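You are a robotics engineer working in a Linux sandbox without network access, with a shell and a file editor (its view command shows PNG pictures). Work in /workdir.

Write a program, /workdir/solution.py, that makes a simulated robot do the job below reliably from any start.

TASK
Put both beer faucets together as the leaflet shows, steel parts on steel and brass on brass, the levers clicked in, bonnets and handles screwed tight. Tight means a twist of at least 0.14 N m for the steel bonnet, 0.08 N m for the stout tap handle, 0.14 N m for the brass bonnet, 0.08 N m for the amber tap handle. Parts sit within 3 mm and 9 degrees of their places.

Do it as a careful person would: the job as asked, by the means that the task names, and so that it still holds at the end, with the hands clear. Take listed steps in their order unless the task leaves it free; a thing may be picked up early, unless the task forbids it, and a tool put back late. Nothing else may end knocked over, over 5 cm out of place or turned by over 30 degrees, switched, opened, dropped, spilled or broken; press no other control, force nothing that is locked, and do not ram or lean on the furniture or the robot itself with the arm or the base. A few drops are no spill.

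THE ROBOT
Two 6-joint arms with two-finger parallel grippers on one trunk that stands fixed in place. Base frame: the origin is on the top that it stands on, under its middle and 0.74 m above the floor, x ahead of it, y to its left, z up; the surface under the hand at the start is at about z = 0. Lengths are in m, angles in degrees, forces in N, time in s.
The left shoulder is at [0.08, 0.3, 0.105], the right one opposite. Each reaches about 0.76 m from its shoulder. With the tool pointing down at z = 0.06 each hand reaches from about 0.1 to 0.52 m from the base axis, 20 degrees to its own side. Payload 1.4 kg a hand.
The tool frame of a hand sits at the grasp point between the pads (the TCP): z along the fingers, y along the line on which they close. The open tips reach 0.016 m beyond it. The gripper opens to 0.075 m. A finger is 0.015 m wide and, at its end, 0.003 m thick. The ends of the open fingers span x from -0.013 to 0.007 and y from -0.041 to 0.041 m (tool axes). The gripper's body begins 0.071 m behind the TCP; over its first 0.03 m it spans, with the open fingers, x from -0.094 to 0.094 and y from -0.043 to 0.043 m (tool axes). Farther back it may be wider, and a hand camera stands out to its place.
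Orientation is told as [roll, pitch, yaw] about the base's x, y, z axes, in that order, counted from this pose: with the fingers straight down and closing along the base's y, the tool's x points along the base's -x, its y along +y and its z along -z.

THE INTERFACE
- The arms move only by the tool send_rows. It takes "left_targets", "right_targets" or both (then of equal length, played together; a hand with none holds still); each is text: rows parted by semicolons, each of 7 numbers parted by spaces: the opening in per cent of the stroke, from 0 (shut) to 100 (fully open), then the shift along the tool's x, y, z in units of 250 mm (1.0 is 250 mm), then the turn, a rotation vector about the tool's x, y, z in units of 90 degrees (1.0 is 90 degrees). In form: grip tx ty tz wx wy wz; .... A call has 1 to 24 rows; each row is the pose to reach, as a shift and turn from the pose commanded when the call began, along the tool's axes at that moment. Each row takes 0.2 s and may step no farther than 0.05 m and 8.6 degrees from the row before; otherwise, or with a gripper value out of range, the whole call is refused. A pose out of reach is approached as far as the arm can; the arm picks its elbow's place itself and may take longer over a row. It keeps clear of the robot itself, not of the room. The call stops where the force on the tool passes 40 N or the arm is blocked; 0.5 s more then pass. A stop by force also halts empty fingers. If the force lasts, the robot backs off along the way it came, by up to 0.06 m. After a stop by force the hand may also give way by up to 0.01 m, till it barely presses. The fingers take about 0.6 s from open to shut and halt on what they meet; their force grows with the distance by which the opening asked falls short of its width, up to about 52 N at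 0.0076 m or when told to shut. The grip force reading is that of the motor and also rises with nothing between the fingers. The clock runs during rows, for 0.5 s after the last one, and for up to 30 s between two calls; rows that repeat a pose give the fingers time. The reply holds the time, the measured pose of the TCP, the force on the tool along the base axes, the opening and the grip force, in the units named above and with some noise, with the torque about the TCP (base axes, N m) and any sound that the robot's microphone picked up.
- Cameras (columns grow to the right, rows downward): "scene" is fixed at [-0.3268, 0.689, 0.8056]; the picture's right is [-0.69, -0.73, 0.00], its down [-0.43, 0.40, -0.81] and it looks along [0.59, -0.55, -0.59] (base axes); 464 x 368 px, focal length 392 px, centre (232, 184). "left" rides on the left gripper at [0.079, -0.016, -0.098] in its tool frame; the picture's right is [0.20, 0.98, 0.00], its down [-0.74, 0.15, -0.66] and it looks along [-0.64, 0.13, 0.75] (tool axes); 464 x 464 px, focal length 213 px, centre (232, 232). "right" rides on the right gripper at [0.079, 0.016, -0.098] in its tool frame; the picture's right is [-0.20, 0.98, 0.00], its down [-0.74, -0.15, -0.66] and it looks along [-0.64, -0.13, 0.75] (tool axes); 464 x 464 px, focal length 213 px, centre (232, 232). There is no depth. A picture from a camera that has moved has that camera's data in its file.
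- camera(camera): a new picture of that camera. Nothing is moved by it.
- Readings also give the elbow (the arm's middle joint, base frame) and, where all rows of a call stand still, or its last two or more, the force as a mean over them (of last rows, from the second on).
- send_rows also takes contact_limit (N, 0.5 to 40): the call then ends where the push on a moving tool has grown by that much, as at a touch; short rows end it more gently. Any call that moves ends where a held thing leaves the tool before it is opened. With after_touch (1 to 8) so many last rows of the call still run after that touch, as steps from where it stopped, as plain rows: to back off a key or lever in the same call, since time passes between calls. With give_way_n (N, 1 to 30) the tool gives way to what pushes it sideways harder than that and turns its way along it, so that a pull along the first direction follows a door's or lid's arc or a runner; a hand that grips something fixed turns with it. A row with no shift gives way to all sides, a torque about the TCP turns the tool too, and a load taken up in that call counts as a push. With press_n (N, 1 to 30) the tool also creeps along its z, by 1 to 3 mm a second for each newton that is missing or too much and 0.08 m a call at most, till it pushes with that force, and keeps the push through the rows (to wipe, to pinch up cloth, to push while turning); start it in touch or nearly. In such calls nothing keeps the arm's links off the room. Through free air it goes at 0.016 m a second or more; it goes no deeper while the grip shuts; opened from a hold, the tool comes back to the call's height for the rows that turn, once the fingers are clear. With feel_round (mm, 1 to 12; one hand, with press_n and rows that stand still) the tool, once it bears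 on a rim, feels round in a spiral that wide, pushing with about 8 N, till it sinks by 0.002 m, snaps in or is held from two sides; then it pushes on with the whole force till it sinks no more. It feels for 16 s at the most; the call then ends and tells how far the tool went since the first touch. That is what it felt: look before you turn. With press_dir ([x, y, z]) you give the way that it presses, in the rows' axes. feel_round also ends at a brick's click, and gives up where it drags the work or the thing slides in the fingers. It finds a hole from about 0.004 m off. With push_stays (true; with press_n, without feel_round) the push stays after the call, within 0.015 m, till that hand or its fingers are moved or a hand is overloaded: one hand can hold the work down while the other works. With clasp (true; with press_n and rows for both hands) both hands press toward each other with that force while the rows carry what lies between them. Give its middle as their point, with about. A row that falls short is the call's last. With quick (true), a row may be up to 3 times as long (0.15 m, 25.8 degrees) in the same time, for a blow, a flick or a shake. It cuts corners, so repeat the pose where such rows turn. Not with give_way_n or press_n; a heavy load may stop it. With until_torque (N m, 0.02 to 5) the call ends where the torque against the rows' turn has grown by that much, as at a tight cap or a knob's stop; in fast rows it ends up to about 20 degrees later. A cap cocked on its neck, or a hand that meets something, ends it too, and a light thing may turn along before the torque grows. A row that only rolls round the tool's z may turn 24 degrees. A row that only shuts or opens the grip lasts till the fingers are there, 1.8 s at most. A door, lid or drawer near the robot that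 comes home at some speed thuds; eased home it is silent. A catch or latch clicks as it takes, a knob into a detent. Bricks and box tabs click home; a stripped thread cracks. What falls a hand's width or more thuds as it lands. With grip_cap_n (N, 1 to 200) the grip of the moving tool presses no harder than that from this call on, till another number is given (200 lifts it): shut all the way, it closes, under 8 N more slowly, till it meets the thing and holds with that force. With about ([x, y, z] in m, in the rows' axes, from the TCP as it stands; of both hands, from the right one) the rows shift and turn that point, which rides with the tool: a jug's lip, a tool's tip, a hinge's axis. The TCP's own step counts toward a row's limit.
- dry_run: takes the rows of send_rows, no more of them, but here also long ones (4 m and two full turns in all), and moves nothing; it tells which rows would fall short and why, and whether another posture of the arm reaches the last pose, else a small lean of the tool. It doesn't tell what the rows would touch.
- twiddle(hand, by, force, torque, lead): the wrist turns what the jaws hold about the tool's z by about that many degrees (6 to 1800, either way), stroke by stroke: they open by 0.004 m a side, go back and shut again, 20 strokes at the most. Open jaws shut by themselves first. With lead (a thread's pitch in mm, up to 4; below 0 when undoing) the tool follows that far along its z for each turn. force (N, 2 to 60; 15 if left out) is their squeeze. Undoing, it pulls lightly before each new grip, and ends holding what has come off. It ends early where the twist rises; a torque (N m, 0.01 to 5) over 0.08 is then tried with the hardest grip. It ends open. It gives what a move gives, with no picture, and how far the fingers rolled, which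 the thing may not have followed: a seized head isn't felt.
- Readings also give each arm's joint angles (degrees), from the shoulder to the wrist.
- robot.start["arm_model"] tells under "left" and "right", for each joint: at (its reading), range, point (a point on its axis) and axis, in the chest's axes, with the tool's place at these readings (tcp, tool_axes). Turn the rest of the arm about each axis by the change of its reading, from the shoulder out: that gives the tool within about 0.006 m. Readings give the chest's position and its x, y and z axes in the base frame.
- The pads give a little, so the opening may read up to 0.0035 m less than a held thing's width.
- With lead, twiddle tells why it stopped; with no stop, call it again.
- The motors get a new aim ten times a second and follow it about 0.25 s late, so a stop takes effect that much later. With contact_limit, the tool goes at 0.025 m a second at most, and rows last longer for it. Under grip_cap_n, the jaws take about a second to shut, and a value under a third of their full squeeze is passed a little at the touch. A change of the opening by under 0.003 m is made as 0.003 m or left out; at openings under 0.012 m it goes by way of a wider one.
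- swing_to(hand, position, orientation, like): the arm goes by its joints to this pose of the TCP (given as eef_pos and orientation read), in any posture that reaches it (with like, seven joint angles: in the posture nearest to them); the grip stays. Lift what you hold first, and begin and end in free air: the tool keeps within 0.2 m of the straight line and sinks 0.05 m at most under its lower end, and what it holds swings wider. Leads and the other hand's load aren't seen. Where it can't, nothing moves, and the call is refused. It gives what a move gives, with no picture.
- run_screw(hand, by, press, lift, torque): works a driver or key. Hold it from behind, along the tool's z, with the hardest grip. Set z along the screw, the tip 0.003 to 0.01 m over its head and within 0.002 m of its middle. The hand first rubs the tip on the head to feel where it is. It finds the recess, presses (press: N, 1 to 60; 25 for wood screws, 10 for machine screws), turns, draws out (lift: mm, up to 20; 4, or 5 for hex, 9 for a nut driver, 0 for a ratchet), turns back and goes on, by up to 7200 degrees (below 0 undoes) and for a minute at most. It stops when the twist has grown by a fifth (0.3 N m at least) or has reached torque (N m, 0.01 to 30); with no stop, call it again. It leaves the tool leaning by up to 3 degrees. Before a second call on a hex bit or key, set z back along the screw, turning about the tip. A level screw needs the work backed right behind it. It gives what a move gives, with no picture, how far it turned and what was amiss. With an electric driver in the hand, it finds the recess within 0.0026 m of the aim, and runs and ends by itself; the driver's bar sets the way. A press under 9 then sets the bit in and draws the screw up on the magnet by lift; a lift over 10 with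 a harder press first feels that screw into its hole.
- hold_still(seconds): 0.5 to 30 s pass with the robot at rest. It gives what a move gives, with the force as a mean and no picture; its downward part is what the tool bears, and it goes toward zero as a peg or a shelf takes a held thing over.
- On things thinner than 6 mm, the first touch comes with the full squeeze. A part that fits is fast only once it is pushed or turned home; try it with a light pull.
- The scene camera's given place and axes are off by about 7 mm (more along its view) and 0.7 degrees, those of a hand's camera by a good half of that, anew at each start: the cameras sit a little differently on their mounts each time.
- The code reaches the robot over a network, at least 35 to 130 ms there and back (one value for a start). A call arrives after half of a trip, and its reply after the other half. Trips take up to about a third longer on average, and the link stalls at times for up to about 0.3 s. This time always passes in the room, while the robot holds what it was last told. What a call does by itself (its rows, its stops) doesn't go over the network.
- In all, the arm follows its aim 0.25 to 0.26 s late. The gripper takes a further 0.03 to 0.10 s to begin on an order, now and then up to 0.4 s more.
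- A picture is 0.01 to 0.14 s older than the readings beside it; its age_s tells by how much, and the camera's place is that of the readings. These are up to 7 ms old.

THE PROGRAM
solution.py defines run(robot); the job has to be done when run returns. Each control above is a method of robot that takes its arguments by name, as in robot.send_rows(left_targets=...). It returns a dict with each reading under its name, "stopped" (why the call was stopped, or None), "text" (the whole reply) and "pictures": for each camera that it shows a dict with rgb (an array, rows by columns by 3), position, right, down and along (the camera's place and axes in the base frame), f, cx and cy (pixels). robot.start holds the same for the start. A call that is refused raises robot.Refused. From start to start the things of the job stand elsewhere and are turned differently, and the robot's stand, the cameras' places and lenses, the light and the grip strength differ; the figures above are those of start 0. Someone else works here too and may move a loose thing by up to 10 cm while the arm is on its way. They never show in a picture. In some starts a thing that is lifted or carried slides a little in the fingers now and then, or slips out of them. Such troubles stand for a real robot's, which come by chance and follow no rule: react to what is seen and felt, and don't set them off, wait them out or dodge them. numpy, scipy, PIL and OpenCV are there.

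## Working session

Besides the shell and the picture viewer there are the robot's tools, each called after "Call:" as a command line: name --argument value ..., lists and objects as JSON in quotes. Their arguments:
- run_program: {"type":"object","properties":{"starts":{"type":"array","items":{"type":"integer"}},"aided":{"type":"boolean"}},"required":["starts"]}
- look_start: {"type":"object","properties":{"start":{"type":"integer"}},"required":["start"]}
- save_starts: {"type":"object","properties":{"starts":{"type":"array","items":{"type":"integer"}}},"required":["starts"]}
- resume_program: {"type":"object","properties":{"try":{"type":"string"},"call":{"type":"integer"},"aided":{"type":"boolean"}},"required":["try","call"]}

Start 0 reads:
time: 0.0
left_eef_pos: [0.3954, 0.2967, 0.1151]
left_orientation: [-0.2, 1.3, 0.1]
left_wrist_force: [0.7, 0.7, -0.2]
left_torque: [-0.02, 0.01, 0.0]
left_grip_width: 0.0751
left_grip_force: 0.1
left_joint angles: [0.4, 25.4, 0.0, 75.9, 80.0, 89.8, 0.6]
left_elbow: [0.193, 0.2991, 0.344]
right_eef_pos: [0.3971, -0.2963, 0.121]
right_orientation: [0.3, 1.8, -0.2]
right_wrist_force: [0.7, 1.6, 0.1]
right_torque: [0.01, -0.02, 0.01]
right_grip_width: 0.0751
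right_grip_force: 0.1
right_joint angles: [0.4, 26.2, 0.0, 73.4, 82.1, 89.7, 0.6]
right_elbow: [0.1968, -0.2988, 0.342]
chest position: [-0.0, -0.0002, 0.105]
chest axes: [[1.0, 0.0, 0.0], [0.0, 1.0, 0.0], [0.0, 0.0, 1.0]]
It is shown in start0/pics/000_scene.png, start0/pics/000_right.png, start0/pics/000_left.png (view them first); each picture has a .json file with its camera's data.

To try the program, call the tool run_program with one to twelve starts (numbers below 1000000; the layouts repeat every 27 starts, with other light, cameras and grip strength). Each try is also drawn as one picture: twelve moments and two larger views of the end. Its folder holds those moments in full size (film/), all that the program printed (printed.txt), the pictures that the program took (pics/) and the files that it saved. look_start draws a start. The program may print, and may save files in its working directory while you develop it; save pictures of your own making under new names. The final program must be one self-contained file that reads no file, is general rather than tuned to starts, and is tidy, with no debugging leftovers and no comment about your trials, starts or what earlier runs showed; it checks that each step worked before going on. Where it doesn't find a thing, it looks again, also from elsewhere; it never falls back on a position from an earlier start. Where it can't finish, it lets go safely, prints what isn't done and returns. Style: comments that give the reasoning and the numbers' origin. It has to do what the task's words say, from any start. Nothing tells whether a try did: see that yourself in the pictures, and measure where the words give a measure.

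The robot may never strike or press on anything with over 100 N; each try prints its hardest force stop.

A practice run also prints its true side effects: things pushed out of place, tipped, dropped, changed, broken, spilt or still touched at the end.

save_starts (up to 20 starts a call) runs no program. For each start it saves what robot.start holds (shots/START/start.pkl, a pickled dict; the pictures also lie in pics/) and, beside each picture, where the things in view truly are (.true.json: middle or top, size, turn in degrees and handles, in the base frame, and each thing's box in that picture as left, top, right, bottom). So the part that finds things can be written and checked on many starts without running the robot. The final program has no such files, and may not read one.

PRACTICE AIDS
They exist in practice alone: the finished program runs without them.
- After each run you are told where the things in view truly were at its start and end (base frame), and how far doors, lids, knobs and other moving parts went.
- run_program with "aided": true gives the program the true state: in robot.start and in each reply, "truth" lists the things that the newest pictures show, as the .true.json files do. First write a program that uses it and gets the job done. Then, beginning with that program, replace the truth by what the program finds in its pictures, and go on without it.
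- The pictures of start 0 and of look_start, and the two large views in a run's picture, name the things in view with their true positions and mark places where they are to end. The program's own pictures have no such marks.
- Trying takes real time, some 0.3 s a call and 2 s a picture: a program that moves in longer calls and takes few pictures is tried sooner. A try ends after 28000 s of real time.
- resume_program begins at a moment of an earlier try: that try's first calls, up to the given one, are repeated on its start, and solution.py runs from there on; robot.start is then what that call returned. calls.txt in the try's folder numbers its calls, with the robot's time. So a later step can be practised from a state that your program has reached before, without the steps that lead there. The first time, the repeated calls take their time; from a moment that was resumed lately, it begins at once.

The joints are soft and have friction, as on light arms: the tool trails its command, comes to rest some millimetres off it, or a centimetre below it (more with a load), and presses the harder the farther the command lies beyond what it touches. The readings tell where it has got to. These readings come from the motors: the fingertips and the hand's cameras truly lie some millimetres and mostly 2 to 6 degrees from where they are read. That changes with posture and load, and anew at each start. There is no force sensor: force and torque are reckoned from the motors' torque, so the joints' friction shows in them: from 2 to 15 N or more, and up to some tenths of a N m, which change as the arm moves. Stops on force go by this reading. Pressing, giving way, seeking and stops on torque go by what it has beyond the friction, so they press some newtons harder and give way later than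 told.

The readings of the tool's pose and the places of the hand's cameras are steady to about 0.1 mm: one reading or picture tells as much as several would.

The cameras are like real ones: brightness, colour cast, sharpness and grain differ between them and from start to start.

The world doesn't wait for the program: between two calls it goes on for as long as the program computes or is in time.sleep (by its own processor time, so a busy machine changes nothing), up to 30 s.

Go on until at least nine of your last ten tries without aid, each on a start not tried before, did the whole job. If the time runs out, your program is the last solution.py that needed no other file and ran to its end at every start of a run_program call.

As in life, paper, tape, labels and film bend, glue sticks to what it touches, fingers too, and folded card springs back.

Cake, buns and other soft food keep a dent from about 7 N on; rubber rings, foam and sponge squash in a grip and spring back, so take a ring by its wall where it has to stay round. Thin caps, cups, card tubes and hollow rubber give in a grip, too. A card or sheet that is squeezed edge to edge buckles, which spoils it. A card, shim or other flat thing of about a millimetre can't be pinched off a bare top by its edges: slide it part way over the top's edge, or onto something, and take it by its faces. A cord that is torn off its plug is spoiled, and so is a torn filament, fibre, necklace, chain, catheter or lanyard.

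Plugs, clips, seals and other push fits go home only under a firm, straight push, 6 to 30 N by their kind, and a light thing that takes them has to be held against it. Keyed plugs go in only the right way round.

```bash
cd /workdir; ls -laR . | head -50; cat start0/pics/*.json; nproc; free -g; python3 -V
```

```text
.:
total 16
drwxr-xr-x  4 agent agent 4096 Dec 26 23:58 .
drwxr-xr-x 22 root  root  4096 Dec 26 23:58 ..
drwxr-xr-x  2 agent agent 4096 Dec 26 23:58 pics
drwxr-xr-x  3 agent agent 4096 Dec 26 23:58 start0

./pics:
total 8
drwxr-xr-x 2 agent agent 4096 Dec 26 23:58 .
drwxr-xr-x 4 agent agent 4096 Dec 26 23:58 ..

./start0:
total 12
drwxr-xr-x 3 agent agent 4096 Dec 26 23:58 .
drwxr-xr-x 4 agent agent 4096 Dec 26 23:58 ..
drwxr-xr-x 2 agent agent 4096 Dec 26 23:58 pics

./start0/pics:
total 836
drwxr-xr-x 2 agent agent   4096 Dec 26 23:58 .
drwxr-xr-x 3 agent agent   4096 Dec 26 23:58 ..
-rw-r--r-- 1 agent agent    195 Jan  1  1970 000_left.json
-rw-r--r-- 1 agent agent 252156 Jan  1  1970 000_left.png
-rw-r--r-- 1 agent agent    200 Jan  1  1970 000_right.json
-rw-r--r-- 1 agent agent 300935 Jan  1  1970 000_right.png
-rw-r--r-- 1 agent agent    197 Jan  1  1970 000_scene.json
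-rw-r--r-- 1 agent agent 275030 Jan  1  1970 000_scene.png
{"position": [0.319, 0.2802, 0.2152], "right": [-0.2054, 0.9787, 0.002], "down": [0.7517, 0.1564, 0.6407], "along": [0.6267, 0.133, -0.7678], "f": 212.9, "cx": 232.0, "cy": 232.0, "age_s": 0.032}{"position": [0.3215, -0.2805, 0.2214], "right": [0.2059, 0.9786, -0.0001], "down": [0.7565, -0.1591, 0.6344], "along": [0.6207, -0.1307, -0.773], "f": 212.9, "cx": 232.0, "cy": 232.0, "age_s": 0.024}{"position": [-0.3268, 0.689, 0.8056], "right": [-0.6861, -0.7275, 0.0], "down": [-0.4286, 0.4042, -0.808], "along": [0.5878, -0.5544, -0.5892], "f": 392.0, "cx": 232.0, "cy": 184.0, "age_s": 0.07}2
               total        used        free      shared  buff/cache   available
Mem:               3           0           3           0           0           3
Swap:              0           0           0
Python 3.13.15
```

View /workdir/start0/pics/000_scene.png

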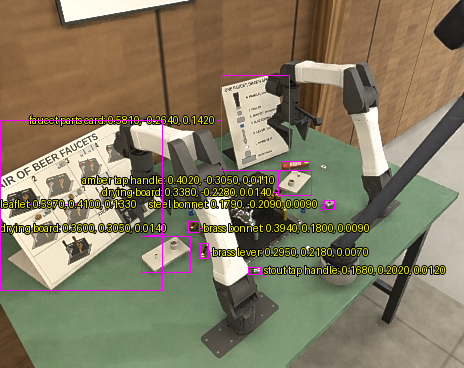

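View /workdir/start0/pics/000_right.png

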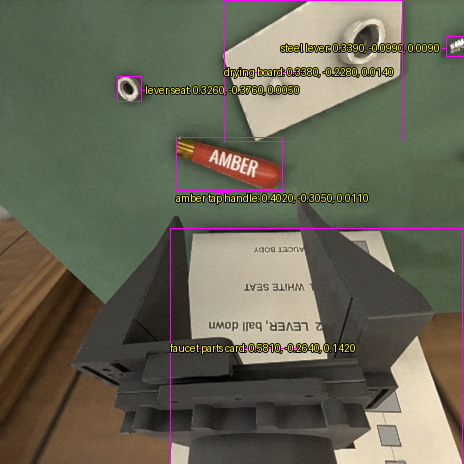

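View /workdir/start0/pics/000_left.png

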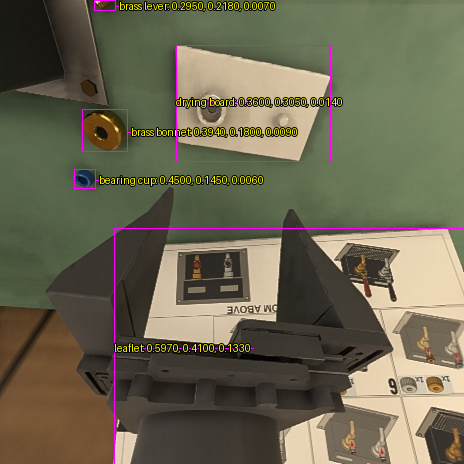

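Call:
save_starts --starts '[0,1,2,3,4,5,6,7,8,9,10,11,12,13]'

```text
shots/0: start.pkl, pics/000_scene.true.json, pics/000_right.true.json, pics/000_left.true.json
shots/1: start.pkl, pics/000_scene.true.json, pics/000_right.true.json, pics/000_left.true.json
shots/2: start.pkl, pics/000_scene.true.json, pics/000_right.true.json, pics/000_left.true.json
shots/3: start.pkl, pics/000_scene.true.json, pics/000_right.true.json, pics/000_left.true.json
shots/4: start.pkl, pics/000_scene.true.json, pics/000_right.true.json, pics/000_left.true.json
shots/5: start.pkl, pics/000_scene.true.json, pics/000_right.true.json, pics/000_left.true.json
shots/6: start.pkl, pics/000_scene.true.json, pics/000_right.true.json, pics/000_left.true.json
start 7: the simulator could not run this start; take another
shots/8: start.pkl, pics/000_scene.true.json, pics/000_right.true.json, pics/000_left.true.json
shots/9: start.pkl, pics/000_scene.true.json, pics/000_right.true.json, pics/000_left.true.json
shots/10: start.pkl, pics/000_scene.true.json, pics/000_right.true.json, pics/000_left.true.json
shots/11: start.pkl, pics/000_scene.true.json, pics/000_right.true.json, pics/000_left.true.json
shots/12: start.pkl, pics/000_scene.true.json, pics/000_right.true.json, pics/000_left.true.json
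shots/13: start.pkl, pics/000_scene.true.json, pics/000_right.true.json, pics/000_left.true.json
```

Call:
look_start --start 1

```text
time: 0.0
left_eef_pos: [0.3966, 0.2957, 0.1153]
left_orientation: [-0.4, 1.0, 0.1]
left_wrist_force: [0.3, 0.3, 0.3]
left_torque: [0.0, 0.01, 0.02]
left_grip_width: 0.075
left_grip_force: 0.1
left_joint angles: [0.5, 25.3, 0.0, 75.9, 79.8, 89.6, 0.6]
left_elbow: [0.193, 0.2991, 0.3441]
right_eef_pos: [0.397, -0.2959, 0.121]
right_orientation: [0.5, 1.7, 0.0]
right_wrist_force: [0.7, 0.1, 1.0]
right_torque: [-0.01, -0.02, 0.01]
right_grip_width: 0.075
right_grip_force: 0.0
right_joint angles: [0.4, 26.2, 0.0, 73.5, 82.0, 89.5, 0.4]
right_elbow: [0.1969, -0.299, 0.3421]
chest position: [0.0001, -0.0001, 0.1049]
chest axes: [[1.0, 0.0, 0.0], [0.0, 1.0, 0.0], [0.0, 0.0, 1.0]]
head pan, tilt: [-4.7, 59.1]
pictures: runs/002_start1/pics/000_scene.png, runs/002_start1/pics/000_right.png, runs/002_start1/pics/000_left.png
```

```bash
cd /workdir; ls -R shots/0 runs; python3 - <<'E'
import json,pickle
for c in ['scene','left','right']:
    d=json.load(open(f'shots/0/pics/000_{c}.true.json'))
    print(c)
    for t in (d if isinstance(d,list) else d.items()): print('  ',t)
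s=pickle.load(open('shots/0/start.pkl','rb'))
for k,v in s.items():
    if k!='pictures': print(k,':',v)
    else:
        for c,p in v.items(): print(c,{a:(b if a!='rgb' else b.shape) for a,b in p.items()})
E
pip list 2>/dev/null
```

```text
runs:
002_start1

runs/002_start1:
pics

runs/002_start1/pics:
000_left.json
000_left.png
000_right.json
000_right.png
000_scene.json
000_scene.png

shots/0:
pics
start.pkl

shots/0/pics:
000_left.json
000_left.png
000_left.true.json
000_right.json
000_right.png
000_right.true.json
000_scene.json
000_scene.png
000_scene.true.json
scene
   ('time_s', 0.0)
   ('things', [{'name': 'bearing cup', 'centre': [0.45, 0.145, 0.006], 'size': [0.017, 0.017, 0.011], 'yaw': -171.0, 'tilt': 0, 'foot_top_z': [0.0, 0.011]}, {'name': 'lever seat', 'centre': [0.326, -0.376, 0.005], 'size': [0.017, 0.017, 0.009], 'yaw': -149.0, 'tilt': 0, 'foot_top_z': [0.0, 0.009]}, {'name': 'steel lever', 'centre': [0.339, -0.099, 0.009], 'size': [0.016, 0.016, 0.061], 'yaw': -74.0, 'tilt': 99, 'foot_top_z': [-0.004, 0.022]}, {'name': 'steel bonnet', 'centre': [0.179, -0.209, 0.009], 'size': [0.031, 0.031, 0.017], 'yaw': 149.0, 'tilt': 0, 'foot_top_z': [0.0, 0.017], 'box': [324, 200, 334, 209]}, {'name': 'stout tap handle', 'centre': [0.168, 0.202, 0.012], 'size': [0.028, 0.028, 0.104], 'yaw': -19.0, 'tilt': 87, 'foot_top_z': [-0.008, 0.031], 'box': [248, 267, 260, 274]}, {'name': 'brass lever', 'centre': [0.295, 0.218, 0.007], 'size': [0.016, 0.016, 0.061], 'yaw': -65.0, 'tilt': 94, 'foot_top_z': [-0.003, 0.017], 'box': [200, 243, 208, 258]}, {'name': 'brass bonnet', 'centre': [0.394, 0.18, 0.009], 'size': [0.031, 0.031, 0.017], 'yaw': -73.0, 'tilt': 0, 'foot_top_z': [0.0, 0.017], 'box': [188, 221, 199, 232]}, {'name': 'amber tap handle', 'centre': [0.402, -0.305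, 0.011], 'size': [0.028, 0.028, 0.104], 'yaw': -30.0, 'tilt': 88, 'foot_top_z': [-0.01, 0.032], 'box': [281, 161, 309, 170]}, {'name': 'drying board', 'centre': [0.36, 0.305, 0.014], 'size': [0.12, 0.07, 0.027], 'yaw': -90.0, 'tilt': 0, 'foot_top_z': [0.0, 0.027], 'box': [141, 236, 190, 272]}, {'name': 'drying board', 'centre': [0.338, -0.228, 0.014], 'size': [0.12, 0.07, 0.027], 'yaw': -76.0, 'tilt': 0, 'foot_top_z': [0.0, 0.027], 'box': [278, 170, 311, 195]}, {'name': 'faucet parts card', 'centre': [0.581, -0.264, 0.142], 'size': [0.24, 0.15, 0.284], 'yaw': -99.0, 'tilt': 0, 'foot_top_z': [0.0, 0.284], 'box': [221, 75, 289, 170]}, {'name': 'leaflet', 'centre': [0.597, 0.41, 0.133], 'size': [0.42, 0.193, 0.265], 'yaw': -77.0, 'tilt': 0, 'foot_top_z': [0.0, 0.265], 'box': [0, 120, 162, 290]}])
left
   ('time_s', 0.0)
   ('things', [{'name': 'bearing cup', 'centre': [0.45, 0.145, 0.006], 'size': [0.017, 0.017, 0.011], 'yaw': -171.0, 'tilt': 0, 'foot_top_z': [0.0, 0.011], 'box': [74, 169, 95, 188]}, {'name': 'lever seat', 'centre': [0.326, -0.376, 0.005], 'size': [0.017, 0.017, 0.009], 'yaw': -149.0, 'tilt': 0, 'foot_top_z': [0.0, 0.009]}, {'name': 'steel lever', 'centre': [0.339, -0.099, 0.009], 'size': [0.016, 0.016, 0.061], 'yaw': -74.0, 'tilt': 99, 'foot_top_z': [-0.004, 0.022]}, {'name': 'steel bonnet', 'centre': [0.179, -0.209, 0.009], 'size': [0.031, 0.031, 0.017], 'yaw': 149.0, 'tilt': 0, 'foot_top_z': [0.0, 0.017]}, {'name': 'stout tap handle', 'centre': [0.168, 0.202, 0.012], 'size': [0.028, 0.028, 0.104], 'yaw': -19.0, 'tilt': 87, 'foot_top_z': [-0.008, 0.031]}, {'name': 'brass lever', 'centre': [0.295, 0.218, 0.007], 'size': [0.016, 0.016, 0.061], 'yaw': -65.0, 'tilt': 94, 'foot_top_z': [-0.003, 0.017], 'box': [94, 0, 115, 10]}, {'name': 'brass bonnet', 'centre':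 [0.394, 0.18, 0.009], 'size': [0.031, 0.031, 0.017], 'yaw': -73.0, 'tilt': 0, 'foot_top_z': [0.0, 0.017], 'box': [82, 109, 127, 151]}, {'name': 'amber tap handle', 'centre': [0.402, -0.305, 0.011], 'size': [0.028, 0.028, 0.104], 'yaw': -30.0, 'tilt': 88, 'foot_top_z': [-0.01, 0.032]}, {'name': 'drying board', 'centre': [0.36, 0.305, 0.014], 'size': [0.12, 0.07, 0.027], 'yaw': -90.0, 'tilt': 0, 'foot_top_z': [0.0, 0.027], 'box': [176, 45, 330, 161]}, {'name': 'drying board', 'centre': [0.338, -0.228, 0.014], 'size': [0.12, 0.07, 0.027], 'yaw': -76.0, 'tilt': 0, 'foot_top_z': [0.0, 0.027]}, {'name': 'faucet parts card', 'centre': [0.581, -0.264, 0.142], 'size': [0.24, 0.15, 0.284], 'yaw': -99.0, 'tilt': 0, 'foot_top_z': [0.0, 0.284]}, {'name': 'leaflet', 'centre': [0.597, 0.41, 0.133], 'size': [0.42, 0.193, 0.265], 'yaw': -77.0, 'tilt': 0, 'foot_top_z': [0.0, 0.265], 'box': [114, 228, 464, 464]}])
right
   ('time_s', 0.0)
   ('things', [{'name': 'bearing cup', 'centre': [0.45, 0.145, 0.006], 'size': [0.017, 0.017, 0.011], 'yaw': -171.0, 'tilt': 0, 'foot_top_z': [0.0, 0.011]}, {'name': 'lever seat', 'centre': [0.326, -0.376, 0.005], 'size': [0.017, 0.017, 0.009], 'yaw': -149.0, 'tilt': 0, 'foot_top_z': [0.0, 0.009], 'box': [117, 76, 141, 101]}, {'name': 'steel lever', 'centre': [0.339, -0.099, 0.009], 'size': [0.016, 0.016, 0.061], 'yaw': -74.0, 'tilt': 99, 'foot_top_z': [-0.004, 0.022], 'box': [446, 36, 464, 56]}, {'name': 'steel bonnet', 'centre': [0.179, -0.209, 0.009], 'size': [0.031, 0.031, 0.017], 'yaw': 149.0, 'tilt': 0, 'foot_top_z': [0.0, 0.017]}, {'name': 'stout tap handle', 'centre': [0.168, 0.202, 0.012], 'size': [0.028, 0.028, 0.104], 'yaw': -19.0, 'tilt': 87, 'foot_top_z': [-0.008, 0.031]}, {'name': 'brass lever', 'centre': [0.295, 0.218, 0.007], 'size': [0.016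, 0.016, 0.061], 'yaw': -65.0, 'tilt': 94, 'foot_top_z': [-0.003, 0.017]}, {'name': 'brass bonnet', 'centre': [0.394, 0.18, 0.009], 'size': [0.031, 0.031, 0.017], 'yaw': -73.0, 'tilt': 0, 'foot_top_z': [0.0, 0.017]}, {'name': 'amber tap handle', 'centre': [0.402, -0.305, 0.011], 'size': [0.028, 0.028, 0.104], 'yaw': -30.0, 'tilt': 88, 'foot_top_z': [-0.01, 0.032], 'box': [176, 137, 282, 190]}, {'name': 'drying board', 'centre': [0.36, 0.305, 0.014], 'size': [0.12, 0.07, 0.027], 'yaw': -90.0, 'tilt': 0, 'foot_top_z': [0.0, 0.027]}, {'name': 'drying board', 'centre': [0.338, -0.228, 0.014], 'size': [0.12, 0.07, 0.027], 'yaw': -76.0, 'tilt': 0, 'foot_top_z': [0.0, 0.027], 'box': [224, 0, 402, 141]}, {'name': 'faucet parts card', 'centre': [0.581, -0.264, 0.142], 'size': [0.24, 0.15, 0.284], 'yaw': -99.0, 'tilt': 0, 'foot_top_z': [0.0, 0.284], 'box': [170, 228, 462, 464]}, {'name': 'leaflet', 'centre': [0.597, 0.41, 0.133], 'size': [0.42, 0.193, 0.265], 'yaw': -77.0, 'tilt': 0, 'foot_top_z': [0.0, 0.265]}])
stopped : None
text : time: 0.0
left_eef_pos: [0.3954, 0.2967, 0.1151]
left_orientation: [-0.2, 1.3, 0.1]
left_wrist_force: [0.7, 0.7, -0.2]
left_torque: [-0.02, 0.01, 0.0]
left_grip_width: 0.0751
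left_grip_force: 0.1
left_joint angles: [0.4, 25.4, 0.0, 75.9, 80.0, 89.8, 0.6]
left_elbow: [0.193, 0.2991, 0.344]
right_eef_pos: [0.3971, -0.2963, 0.121]
right_orientation: [0.3, 1.8, -0.2]
right_wrist_force: [0.7, 1.6, 0.1]
right_torque: [0.01, -0.02, 0.01]
right_grip_width: 0.0751
right_grip_force: 0.1
right_joint angles: [0.4, 26.2, 0.0, 73.4, 82.1, 89.7, 0.6]
right_elbow: [0.1968, -0.2988, 0.342]
chest position: [-0.0, -0.0002, 0.105]
chest axes: [[1.0, 0.0, 0.0], [0.0, 1.0, 0.0], [0.0, 0.0, 1.0]]
time : 0.0
left_eef_pos : [0.3954, 0.2967, 0.1151]
left_orientation : [-0.2, 1.3, 0.1]
left_wrist_force : [0.7, 0.7, -0.2]
left_torque : [-0.02, 0.01, 0.0]
left_grip_width : 0.0751
left_grip_force : 0.1
left_joint angles : [0.4, 25.4, 0.0, 75.9, 80.0, 89.8, 0.6]
left_elbow : [0.193, 0.2991, 0.344]
right_eef_pos : [0.3971, -0.2963, 0.121]
right_orientation : [0.3, 1.8, -0.2]
right_wrist_force : [0.7, 1.6, 0.1]
right_torque : [0.01, -0.02, 0.01]
right_grip_width : 0.0751
right_grip_force : 0.1
right_joint angles : [0.4, 26.2, 0.0, 73.4, 82.1, 89.7, 0.6]
right_elbow : [0.1968, -0.2988, 0.342]
chest position : [-0.0, -0.0002, 0.105]
chest axes : [[1.0, 0.0, 0.0], [0.0, 1.0, 0.0], [0.0, 0.0, 1.0]]
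scene {'position': array([-0.3268,  0.689 ,  0.8056]), 'right': array([-0.6861, -0.7275,  0.    ]), 'down': array([-0.4286,  0.4042, -0.808 ]), 'along': array([ 0.5878, -0.5544, -0.5892]), 'f': 392.0, 'cx': 232.0, 'cy': 184.0, 'age_s': 0.07, 'rgb': (368, 464, 3)}
right {'position': array([ 0.3215, -0.2805,  0.2214]), 'right': array([ 2.059e-01,  9.786e-01, -1.000e-04]), 'down': array([ 0.7565, -0.1591,  0.6344]), 'along': array([ 0.6207, -0.1307, -0.773 ]), 'f': 212.9, 'cx': 232.0, 'cy': 232.0, 'age_s': 0.024, 'rgb': (464, 464, 3)}
left {'position': array([0.319 , 0.2802, 0.2152]), 'right': array([-0.2054,  0.9787,  0.002 ]), 'down': array([0.7517, 0.1564, 0.6407]), 'along': array([ 0.6267,  0.133 , -0.7678]), 'f': 212.9, 'cx': 232.0, 'cy': 232.0, 'age_s': 0.032, 'rgb': (464, 464, 3)}
arm_model : {'left': {'at': [0.41, 25.36, 0.0, 75.94, 80.02, 89.82, 0.56], 'range': [[-148.0, 173.0], [-88.0, 118.0], [0.0, 0.0], [2.0, 175.0], [-88.0, 88.0], [2.0, 178.0], [-118.0, 118.0]], 'point': [[0.06, 0.3, -0.0409], [0.08, 0.2998, 0.0], [0.08, 0.2998, 0.0], [0.1931, 0.299, 0.2386], [0.4451, 0.2972, 0.2494], [0.4828, 0.297, 0.1745], [0.4425, 0.2971, 0.1402]], 'axis': [[0.0, 0.0, -1.0], [0.0072, 1.0, 0.0], [0.0, 0.0, 0.0], [0.0072, 1.0, 0.0], [0.0072, 1.0, 0.0], [0.9997, -0.0072, -0.0231], [0.0231, 0.003, 0.9997]], 'slides': [False, False, False, False, False, False, False], 'tcp': [0.3955, 0.2966, 0.0102], 'tool_axes': [[-0.9997, -0.0026, 0.0231], [-0.0027, 1.0, -0.0029], [-0.0231, -0.003, -0.9997]]}, 'right': {'at': [0.4, 26.23, 0.0, 73.44, 82.09, 89.68, 0.57], 'range': [[-148.0, 173.0], [-88.0, 118.0], [0.0, 0.0], [2.0, 175.0], [-88.0, 88.0], [2.0, 178.0], [-118.0, 118.0]], 'point': [[0.06, -0.3, -0.0409], [0.08, -0.2998, 0.0], [0.08, -0.2998, 0.0], [0.1967, -0.299, 0.2368], [0.4483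, -0.2973, 0.2548], [0.4855, -0.2971, 0.1797], [0.4449, -0.2971, 0.1456]], 'axis': [[0.0, 0.0, 1.0], [-0.0069, 1.0, 0.0], [0.0, 0.0, 0.0], [-0.0069, 1.0, 0.0], [-0.0069, 1.0, 0.0], [-0.9995, -0.0069, 0.0307], [-0.0308, 0.0053, -0.9995]], 'slides': [False, False, False, False, False, False, False], 'tcp': [0.3969, -0.2963, 0.016], 'tool_axes': [[-0.9995, 0.0031, 0.0308], [0.0032, 1.0, 0.0052], [-0.0308, 0.0053, -0.9995]]}}
```

View /workdir/runs/002_start1/pics/000_scene.png

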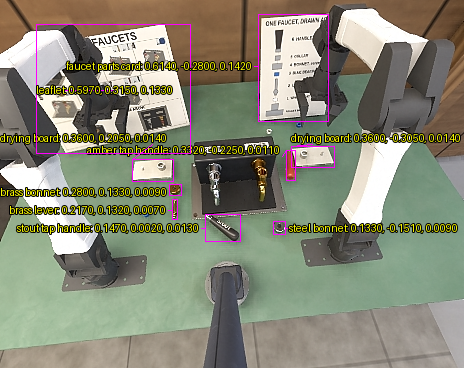

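```bash
cd /workdir; mkdir -p tmp; python3 - <<'E'
import json,pickle,numpy as np
from PIL import Image
S=[0,1,2,3,4,5,6,8,9,10,11,12,13]
W=Image.new('RGB',(464*4,368*4))
for i,s in enumerate(S):
    st=pickle.load(open(f'shots/{s}/start.pkl','rb'))
    W.paste(Image.fromarray(st['pictures']['scene']['rgb']),(464*(i%4),368*(i//4)))
    print(s,st['pictures']['scene']['position'],st['pictures']['scene']['f'],st['pictures']['left']['f'],list(st['pictures']), st['left_eef_pos'],st['right_eef_pos'])
W.save('tmp/m.png')
for s in S:
    T={}
    for c in ['scene','left','right']:
        d=json.load(open(f'shots/{s}/pics/000_{c}.true.json'))
        for t in d['things']: T[(t['name'],tuple(t['centre']))]=t
    print('---',s, list(d.keys()))
    for t in T.values(): print('  ',t['name'],t['centre'],t['size'],t['yaw'],t['tilt'],{k:v for k,v in t.items() if k not in('name','centre','size','yaw','tilt','box','foot_top_z')})
E
```

```text
0 [-0.3268  0.689   0.8056] 392.0 212.9 ['scene', 'right', 'left'] [0.3954, 0.2967, 0.1151] [0.3971, -0.2963, 0.121]
1 [-0.0885 -0.0059  0.6225] 233.2 212.9 ['scene', 'right', 'left'] [0.3966, 0.2957, 0.1153] [0.397, -0.2959, 0.121]
2 [-0.7386 -1.1968  0.9088] 505.5 212.9 ['scene', 'right', 'left'] [0.3964, 0.2959, 0.1153] [0.3975, -0.2957, 0.1206]
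3 [-0.0782  0.0009  0.6342] 173.9 212.9 ['scene', 'right', 'left'] [0.3956, 0.2955, 0.115] [0.3974, -0.2964, 0.1204]
4 [-0.2367 -0.693   0.7545] 411.6 212.9 ['scene', 'right', 'left'] [0.3989, 0.2964, 0.1208] [0.3978, -0.2967, 0.1209]
5 [-0.0949 -0.004   0.6165] 227.1 212.9 ['scene', 'right', 'left'] [0.3959, 0.2962, 0.1149] [0.3971, -0.2965, 0.121]
6 [0.0184 0.5061 0.9168] 385.0 212.9 ['scene', 'right', 'left'] [0.3952, 0.2959, 0.1153] [0.3976, -0.2961, 0.1201]
8 [-0.3219 -0.7697  0.4506] 475.6 212.9 ['scene', 'right', 'left'] [0.3965, 0.296, 0.1152] [0.397, -0.2962, 0.1207]
9 [-0.0886 -0.0105  0.6229] 204.7 212.9 ['scene', 'right', 'left'] [0.3977, 0.2957, 0.1153] [0.3972, -0.2961, 0.1204]
10 [-0.6606 -0.9039  0.7285] 505.5 212.9 ['scene', 'right', 'left'] [0.3985, 0.2962, 0.1178] [0.3971, -0.2966, 0.121]
11 [-0.0896 -0.0054  0.6214] 207.7 212.9 ['scene', 'right', 'left'] [0.3961, 0.2956, 0.115] [0.3976, -0.2961, 0.1204]
12 [-0.0862  0.0022  0.6247] 224.2 212.9 ['scene', 'right', 'left'] [0.3957, 0.2956, 0.1161] [0.3964, -0.2959, 0.1219]
13 [-0.0946  0.0158  0.6098] 237.5 212.9 ['scene', 'right', 'left'] [0.3976, 0.296, 0.1151] [0.397, -0.2958, 0.1206]
--- 0 ['time_s', 'things']
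   bearing cup [0.45, 0.145, 0.006] [0.017, 0.017, 0.011] -171.0 0 {}
   lever seat [0.326, -0.376, 0.005] [0.017, 0.017, 0.009] -149.0 0 {}
   steel lever [0.339, -0.099, 0.009] [0.016, 0.016, 0.061] -74.0 99 {}
   steel bonnet [0.179, -0.209, 0.009] [0.031, 0.031, 0.017] 149.0 0 {}
   stout tap handle [0.168, 0.202, 0.012] [0.028, 0.028, 0.104] -19.0 87 {}
   brass lever [0.295, 0.218, 0.007] [0.016, 0.016, 0.061] -65.0 94 {}
   brass bonnet [0.394, 0.18, 0.009] [0.031, 0.031, 0.017] -73.0 0 {}
   amber tap handle [0.402, -0.305, 0.011] [0.028, 0.028, 0.104] -30.0 88 {}
   drying board [0.36, 0.305, 0.014] [0.12, 0.07, 0.027] -90.0 0 {}
   drying board [0.338, -0.228, 0.014] [0.12, 0.07, 0.027] -76.0 0 {}
   faucet parts card [0.581, -0.264, 0.142] [0.24, 0.15, 0.284] -99.0 0 {}
   leaflet [0.597, 0.41, 0.133] [0.42, 0.193, 0.265] -77.0 0 {}
--- 1 ['time_s', 'things']
   lever seat [0.424, 0.169, 0.005] [0.017, 0.017, 0.009] 100.0 0 {}
   steel collar [0.44, 0.054, 0.007] [0.017, 0.017, 0.014] 103.0 0 {}
   lever seat [0.482, -0.186, 0.005] [0.017, 0.017, 0.009] 127.0 0 {}
   bearing cup [0.5, -0.296, 0.006] [0.017, 0.017, 0.011] 45.0 0 {}
   steel bonnet [0.133, -0.151, 0.009] [0.031, 0.031, 0.017] 83.0 0 {}
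   stout tap handle [0.147, 0.002, 0.013] [0.028, 0.028, 0.104] 138.0 90 {}
   brass lever [0.217, 0.132, 0.007] [0.016, 0.016, 0.061] 0.0 94 {}
   brass bonnet [0.28, 0.133, 0.009] [0.031, 0.031, 0.017] 102.0 0 {}
   amber tap handle [0.332, -0.225, 0.011] [0.028, 0.028, 0.104] -107.0 88 {}
   drying board [0.36, -0.305, 0.014] [0.12, 0.07, 0.027] -90.0 0 {}
   drying board [0.36, 0.205, 0.014] [0.12, 0.07, 0.027] -90.0 0 {}
   leaflet [0.597, 0.315, 0.133] [0.42, 0.193, 0.265] -78.0 0 {}
   faucet parts card [0.614, -0.28, 0.142] [0.24, 0.15, 0.284] -89.0 0 {}
--- 2 ['time_s', 'things']
   bearing cup [0.423, 0.172, 0.006] [0.017, 0.017, 0.011] 57.0 0 {}
   steel bonnet [0.469, -0.34, 0.009] [0.031, 0.031, 0.017] 119.0 0 {}
   stout tap handle [0.199, 0.406, 0.011] [0.028, 0.028, 0.104] 114.0 88 {}
   brass lever [0.175, 0.225, 0.007] [0.016, 0.016, 0.061] -80.0 94 {}
   brass bonnet [0.299, 0.401, 0.009] [0.031, 0.031, 0.017] -169.0 0 {}
   amber tap handle [0.279, -0.257, 0.011] [0.028, 0.028, 0.104] -28.0 88 {}
   drying board [0.36, 0.305, 0.014] [0.12, 0.07, 0.027] -90.0 0 {}
   drying board [0.36, -0.205, 0.014] [0.12, 0.07, 0.027] -90.0 0 {}
   faucet parts card [0.603, -0.26, 0.142] [0.24, 0.15, 0.284] -82.0 0 {}
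   leaflet [0.595, 0.436, 0.133] [0.42, 0.193, 0.265] -78.0 0 {}
--- 3 ['time_s', 'things']
   steel collar [0.288, 0.227, 0.007] [0.017, 0.017, 0.014] 121.0 0 {}
   lever seat [0.409, -0.131, 0.005] [0.017, 0.017, 0.009] -28.0 0 {}
   steel bonnet [0.487, -0.116, 0.009] [0.031, 0.031, 0.017] 22.0 0 {}
   stout tap handle [0.333, 0.133, 0.012] [0.028, 0.028, 0.104] -100.0 87 {}
   brass lever [0.189, 0.128, 0.007] [0.016, 0.016, 0.061] 130.0 94 {}
   brass bonnet [0.243, 0.307, 0.009] [0.031, 0.031, 0.017] -167.0 0 {}
   amber tap handle [0.243, -0.387, 0.011] [0.028, 0.028, 0.104] 114.0 88 {}
   drying board [0.329, -0.348, 0.014] [0.12, 0.07, 0.027] -87.0 0 {}
   drying board [0.36, 0.205, 0.014] [0.12, 0.07, 0.027] -90.0 0 {}
   faucet parts card [0.573, -0.321, 0.142] [0.24, 0.15, 0.284] -110.0 0 {}
   leaflet [0.575, 0.303, 0.133] [0.42, 0.193, 0.265] -85.0 0 {}
--- 4 ['time_s', 'things']
   lever seat [0.176, 0.203, 0.005] [0.017, 0.017, 0.009] 146.0 0 {}
   bearing cup [0.102, 0.139, 0.006] [0.017, 0.017, 0.011] -9.0 0 {}
   lever seat [0.279, -0.246, 0.005] [0.017, 0.017, 0.009] 28.0 0 {}
   brass collar [0.117, -0.173, 0.007] [0.017, 0.017, 0.014] 15.0 0 {}
   steel lever [0.156, -0.041, 0.007] [0.016, 0.016, 0.061] 130.0 94 {}
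   steel bonnet [0.266, -0.294, 0.009] [0.031, 0.031, 0.017] 162.0 0 {}
   stout tap handle [0.298, 0.403, 0.016] [0.028, 0.028, 0.104] 149.0 82 {}
   brass lever [0.253, 0.289, 0.009] [0.016, 0.016, 0.061] 139.0 100 {}
   brass bonnet [0.356, 0.17, 0.009] [0.031, 0.031, 0.017] -87.0 0 {}
   amber tap handle [0.444, -0.195, 0.011] [0.028, 0.028, 0.104] 55.0 88 {}
   drying board [0.355, -0.247, 0.014] [0.12, 0.07, 0.027] -100.0 0 {}
   drying board [0.31, 0.313, 0.014] [0.12, 0.07, 0.027] -85.0 0 {}
   leaflet [0.545, 0.351, 0.133] [0.42, 0.193, 0.265] -86.0 0 {}
   faucet parts card [0.592, -0.352, 0.142] [0.24, 0.15, 0.284] -93.0 0 {}
--- 5 ['time_s', 'things']
   lever seat [0.08, 0.099, 0.005] [0.017, 0.017, 0.009] -91.0 0 {}
   bearing cup [0.354, 0.159, 0.006] [0.017, 0.017, 0.011] 44.0 0 {}
   steel collar [0.086, -0.001, 0.007] [0.017, 0.017, 0.014] 90.0 0 {}
   steel lever [0.336, -0.167, 0.007] [0.016, 0.016, 0.061] 33.0 94 {}
   steel bonnet [0.169, -0.286, 0.009] [0.031, 0.031, 0.017] 80.0 0 {}
   stout tap handle [0.307, 0.218, 0.021] [0.028, 0.028, 0.104] 174.0 87 {}
   brass lever [0.215, 0.364, 0.007] [0.016, 0.016, 0.061] -14.0 94 {}
   brass bonnet [0.146, 0.268, 0.009] [0.031, 0.031, 0.017] -115.0 0 {}
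   amber tap handle [0.271, -0.388, 0.011] [0.028, 0.028, 0.104] -143.0 88 {}
   faucet parts card [0.526, -0.347, 0.142] [0.24, 0.15, 0.284] -80.0 0 {}
   drying board [0.31, -0.255, 0.014] [0.12, 0.07, 0.027] -90.0 0 {}
   drying board [0.279, 0.244, 0.014] [0.12, 0.07, 0.027] -87.0 0 {}
   leaflet [0.556, 0.391, 0.133] [0.42, 0.193, 0.265] -75.0 0 {}
--- 6 ['time_s', 'things']
   lever seat [0.458, -0.087, 0.005] [0.017, 0.017, 0.009] 75.0 0 {}
   bearing cup [0.254, 0.275, 0.006] [0.017, 0.017, 0.011] -152.0 0 {}
   steel collar [0.131, 0.065, 0.007] [0.017, 0.017, 0.014] 46.0 0 {}
   lever seat [0.282, -0.368, 0.005] [0.017, 0.017, 0.009] -5.0 0 {}
   brass collar [0.161, -0.055, 0.007] [0.017, 0.017, 0.014] 51.0 0 {}
   steel lever [0.264, -0.297, 0.007] [0.016, 0.016, 0.061] -87.0 94 {}
   steel bonnet [0.102, -0.132, 0.009] [0.031, 0.031, 0.017] -155.0 0 {}
   stout tap handle [0.175, 0.166, 0.011] [0.028, 0.028, 0.104] -110.0 88 {}
   brass lever [0.333, 0.333, 0.007] [0.016, 0.016, 0.061] -145.0 94 {}
   amber tap handle [0.341, -0.22, 0.012] [0.028, 0.028, 0.104] -60.0 87 {}
   drying board [0.36, -0.305, 0.014] [0.12, 0.07, 0.027] -90.0 0 {}
   faucet parts card [0.522, -0.361, 0.142] [0.24, 0.15, 0.284] -106.0 0 {}
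   drying board [0.36, 0.205, 0.014] [0.12, 0.07, 0.027] -90.0 0 {}
   leaflet [0.568, 0.226, 0.133] [0.42, 0.193, 0.265] -83.0 0 {}
--- 8 ['time_s', 'things']
   lever seat [0.292, 0.314, 0.005] [0.017, 0.017, 0.009] -156.0 0 {}
   steel collar [0.176, 0.211, 0.007] [0.017, 0.017, 0.014] 157.0 0 {}
   lever seat [0.125, -0.102, 0.005] [0.017, 0.017, 0.009] 24.0 0 {}
   bearing cup [0.253, -0.246, 0.006] [0.017, 0.017, 0.011] 17.0 0 {}
   brass collar [0.509, -0.049, 0.007] [0.017, 0.017, 0.014] 114.0 0 {}
   steel lever [0.437, -0.275, 0.011] [0.016, 0.016, 0.061] 0.0 79 {}
   steel bonnet [0.278, -0.294, 0.009] [0.031, 0.031, 0.017] 100.0 0 {}
   stout tap handle [0.412, 0.092, 0.011] [0.028, 0.028, 0.104] -106.0 88 {}
   brass lever [0.275, 0.201, 0.007] [0.016, 0.016, 0.061] 129.0 94 {}
   brass bonnet [0.106, 0.017, 0.009] [0.031, 0.031, 0.017] 169.0 0 {}
   amber tap handle [0.335, -0.399, 0.011] [0.028, 0.028, 0.104] -91.0 88 {}
   drying board [0.386, -0.284, 0.014] [0.12, 0.07, 0.027] -90.0 0 {}
   drying board [0.367, 0.208, 0.014] [0.12, 0.07, 0.027] -89.0 0 {}
   faucet parts card [0.565, -0.253, 0.142] [0.24, 0.15, 0.284] -88.0 0 {}
   leaflet [0.604, 0.331, 0.133] [0.42, 0.193, 0.265] -75.0 0 {}
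--- 9 ['time_s', 'things']
   bearing cup [0.292, 0.291, 0.006] [0.017, 0.017, 0.011] -149.0 0 {}
   steel collar [0.254, 0.245, 0.007] [0.017, 0.017, 0.014] 47.0 0 {}
   lever seat [0.418, -0.222, 0.005] [0.017, 0.017, 0.009] -13.0 0 {}
   bearing cup [0.279, -0.283, 0.006] [0.017, 0.017, 0.011] 56.0 0 {}
   steel lever [0.44, -0.034, 0.007] [0.016, 0.016, 0.061] -50.0 94 {}
   steel bonnet [0.129, -0.21, 0.009] [0.031, 0.031, 0.017] 1.0 0 {}
   stout tap handle [0.212, 0.205, 0.011] [0.028, 0.028, 0.104] -147.0 88 {}
   brass lever [0.356, 0.265, 0.007] [0.016, 0.016, 0.061] 160.0 94 {}
   brass bonnet [0.148, 0.057, 0.009] [0.031, 0.031, 0.017] 147.0 0 {}
   amber tap handle [0.27, -0.304, 0.011] [0.028, 0.028, 0.104] 83.0 88 {}
   leaflet [0.573, 0.268, 0.133] [0.42, 0.193, 0.265] -83.0 0 {}
   drying board [0.36, 0.155, 0.014] [0.12, 0.07, 0.027] -90.0 0 {}
   drying board [0.293, -0.406, 0.014] [0.12, 0.07, 0.027] -127.0 0 {}
   faucet parts card [0.592, -0.357, 0.142] [0.24, 0.15, 0.284] -81.0 0 {}
--- 10 ['time_s', 'things']
   steel collar [0.321, 0.416, 0.007] [0.017, 0.017, 0.014] 83.0 0 {}
   lever seat [0.007, -0.161, 0.005] [0.017, 0.017, 0.009] 147.0 0 {}
   bearing cup [0.448, -0.131, 0.006] [0.017, 0.017, 0.011] 143.0 0 {}
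   brass collar [0.095, 0.014, 0.007] [0.017, 0.017, 0.014] 141.0 0 {}
   steel lever [0.083, -0.133, 0.007] [0.016, 0.016, 0.061] -115.0 94 {}
   steel bonnet [0.335, -0.361, 0.009] [0.031, 0.031, 0.017] -136.0 0 {}
   stout tap handle [0.226, 0.275, 0.021] [0.028, 0.028, 0.104] -88.0 88 {}
   brass lever [0.361, 0.334, 0.007] [0.016, 0.016, 0.061] -101.0 94 {}
   brass bonnet [0.402, 0.103, 0.009] [0.031, 0.031, 0.017] -82.0 0 {}
   amber tap handle [0.332, -0.143, 0.012] [0.028, 0.028, 0.104] -79.0 87 {}
   leaflet [0.517, 0.394, 0.133] [0.42, 0.193, 0.265] -80.0 0 {}
   faucet parts card [0.58, -0.323, 0.142] [0.24, 0.15, 0.284] -111.0 0 {}
   drying board [0.246, 0.279, 0.014] [0.12, 0.07, 0.027] -87.0 0 {}
   drying board [0.26, -0.222, 0.014] [0.12, 0.07, 0.027] -89.0 0 {}
--- 11 ['time_s', 'things']
   steel collar [0.195, 0.229, 0.007] [0.017, 0.017, 0.014] 122.0 0 {}
   bearing cup [0.466, -0.154, 0.006] [0.017, 0.017, 0.011] 61.0 0 {}
   steel lever [0.435, -0.138, 0.007] [0.016, 0.016, 0.061] -87.0 94 {}
   steel bonnet [0.089, -0.121, 0.009] [0.031, 0.031, 0.017] -92.0 0 {}
   stout tap handle [0.391, 0.25, 0.011] [0.028, 0.028, 0.104] -1.0 88 {}
   brass lever [0.214, 0.121, 0.007] [0.016, 0.016, 0.061] -14.0 94 {}
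   drying board [0.36, -0.305, 0.014] [0.12, 0.07, 0.027] -90.0 0 {}
   drying board [0.338, 0.207, 0.014] [0.12, 0.07, 0.027] -83.0 0 {}
   leaflet [0.598, 0.325, 0.133] [0.42, 0.193, 0.265] -76.0 0 {}
   faucet parts card [0.61, -0.347, 0.142] [0.24, 0.15, 0.284] -106.0 0 {}
--- 12 ['time_s', 'things']
   bearing cup [0.362, 0.149, 0.006] [0.017, 0.017, 0.011] -121.0 0 {}
   steel collar [0.474, 0.08, 0.007] [0.017, 0.017, 0.014] 169.0 0 {}
   lever seat [0.341, -0.157, 0.005] [0.017, 0.017, 0.009] 155.0 0 {}
   bearing cup [0.359, -0.373, 0.006] [0.017, 0.017, 0.011] -149.0 0 {}
   brass collar [0.126, -0.067, 0.007] [0.017, 0.017, 0.014] 85.0 0 {}
   steel lever [0.29, -0.389, 0.007] [0.016, 0.016, 0.061] -142.0 94 {}
   stout tap handle [0.163, 0.291, 0.011] [0.028, 0.028, 0.104] 15.0 88 {}
   brass lever [0.233, 0.357, 0.007] [0.016, 0.016, 0.061] 31.0 94 {}
   brass bonnet [0.149, 0.109, 0.009] [0.031, 0.031, 0.017] 48.0 0 {}
   amber tap handle [0.182, -0.306, 0.011] [0.028, 0.028, 0.104] -178.0 88 {}
   drying board [0.36, 0.255, 0.014] [0.12, 0.07, 0.027] -90.0 0 {}
   drying board [0.36, -0.255, 0.014] [0.12, 0.07, 0.027] -90.0 0 {}
   leaflet [0.526, 0.359, 0.133] [0.42, 0.193, 0.265] -90.0 0 {}
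   faucet parts card [0.633, -0.329, 0.142] [0.24, 0.15, 0.284] -110.0 0 {}
--- 13 ['time_s', 'things']
   steel collar [0.173, 0.241, 0.007] [0.017, 0.017, 0.014] -81.0 0 {}
   lever seat [0.146, -0.143, 0.005] [0.017, 0.017, 0.009] -45.0 0 {}
   bearing cup [0.131, -0.25, 0.006] [0.017, 0.017, 0.011] 130.0 0 {}
   brass collar [0.071, 0.039, 0.007] [0.017, 0.017, 0.014] -146.0 0 {}
   steel lever [0.391, -0.086, 0.007] [0.016, 0.016, 0.061] -100.0 94 {}
   steel bonnet [0.338, -0.293, 0.009] [0.031, 0.031, 0.017] -17.0 0 {}
   stout tap handle [0.226, 0.214, 0.013] [0.028, 0.028, 0.104] -170.0 90 {}
   brass lever [0.126, 0.025, 0.007] [0.016, 0.016, 0.061] -107.0 94 {}
   brass bonnet [0.098, 0.427, 0.009] [0.031, 0.031, 0.017] 164.0 0 {}
   amber tap handle [0.319, -0.217, 0.011] [0.028, 0.028, 0.104] -24.0 88 {}
   drying board [0.36, 0.305, 0.014] [0.12, 0.07, 0.027] -90.0 0 {}
   drying board [0.387, -0.2, 0.014] [0.12, 0.07, 0.027] -94.0 0 {}
   leaflet [0.57, 0.387, 0.133] [0.42, 0.193, 0.265] -85.0 0 {}
   faucet parts card [0.623, -0.249, 0.142] [0.24, 0.15, 0.284] -93.0 0 {}
```

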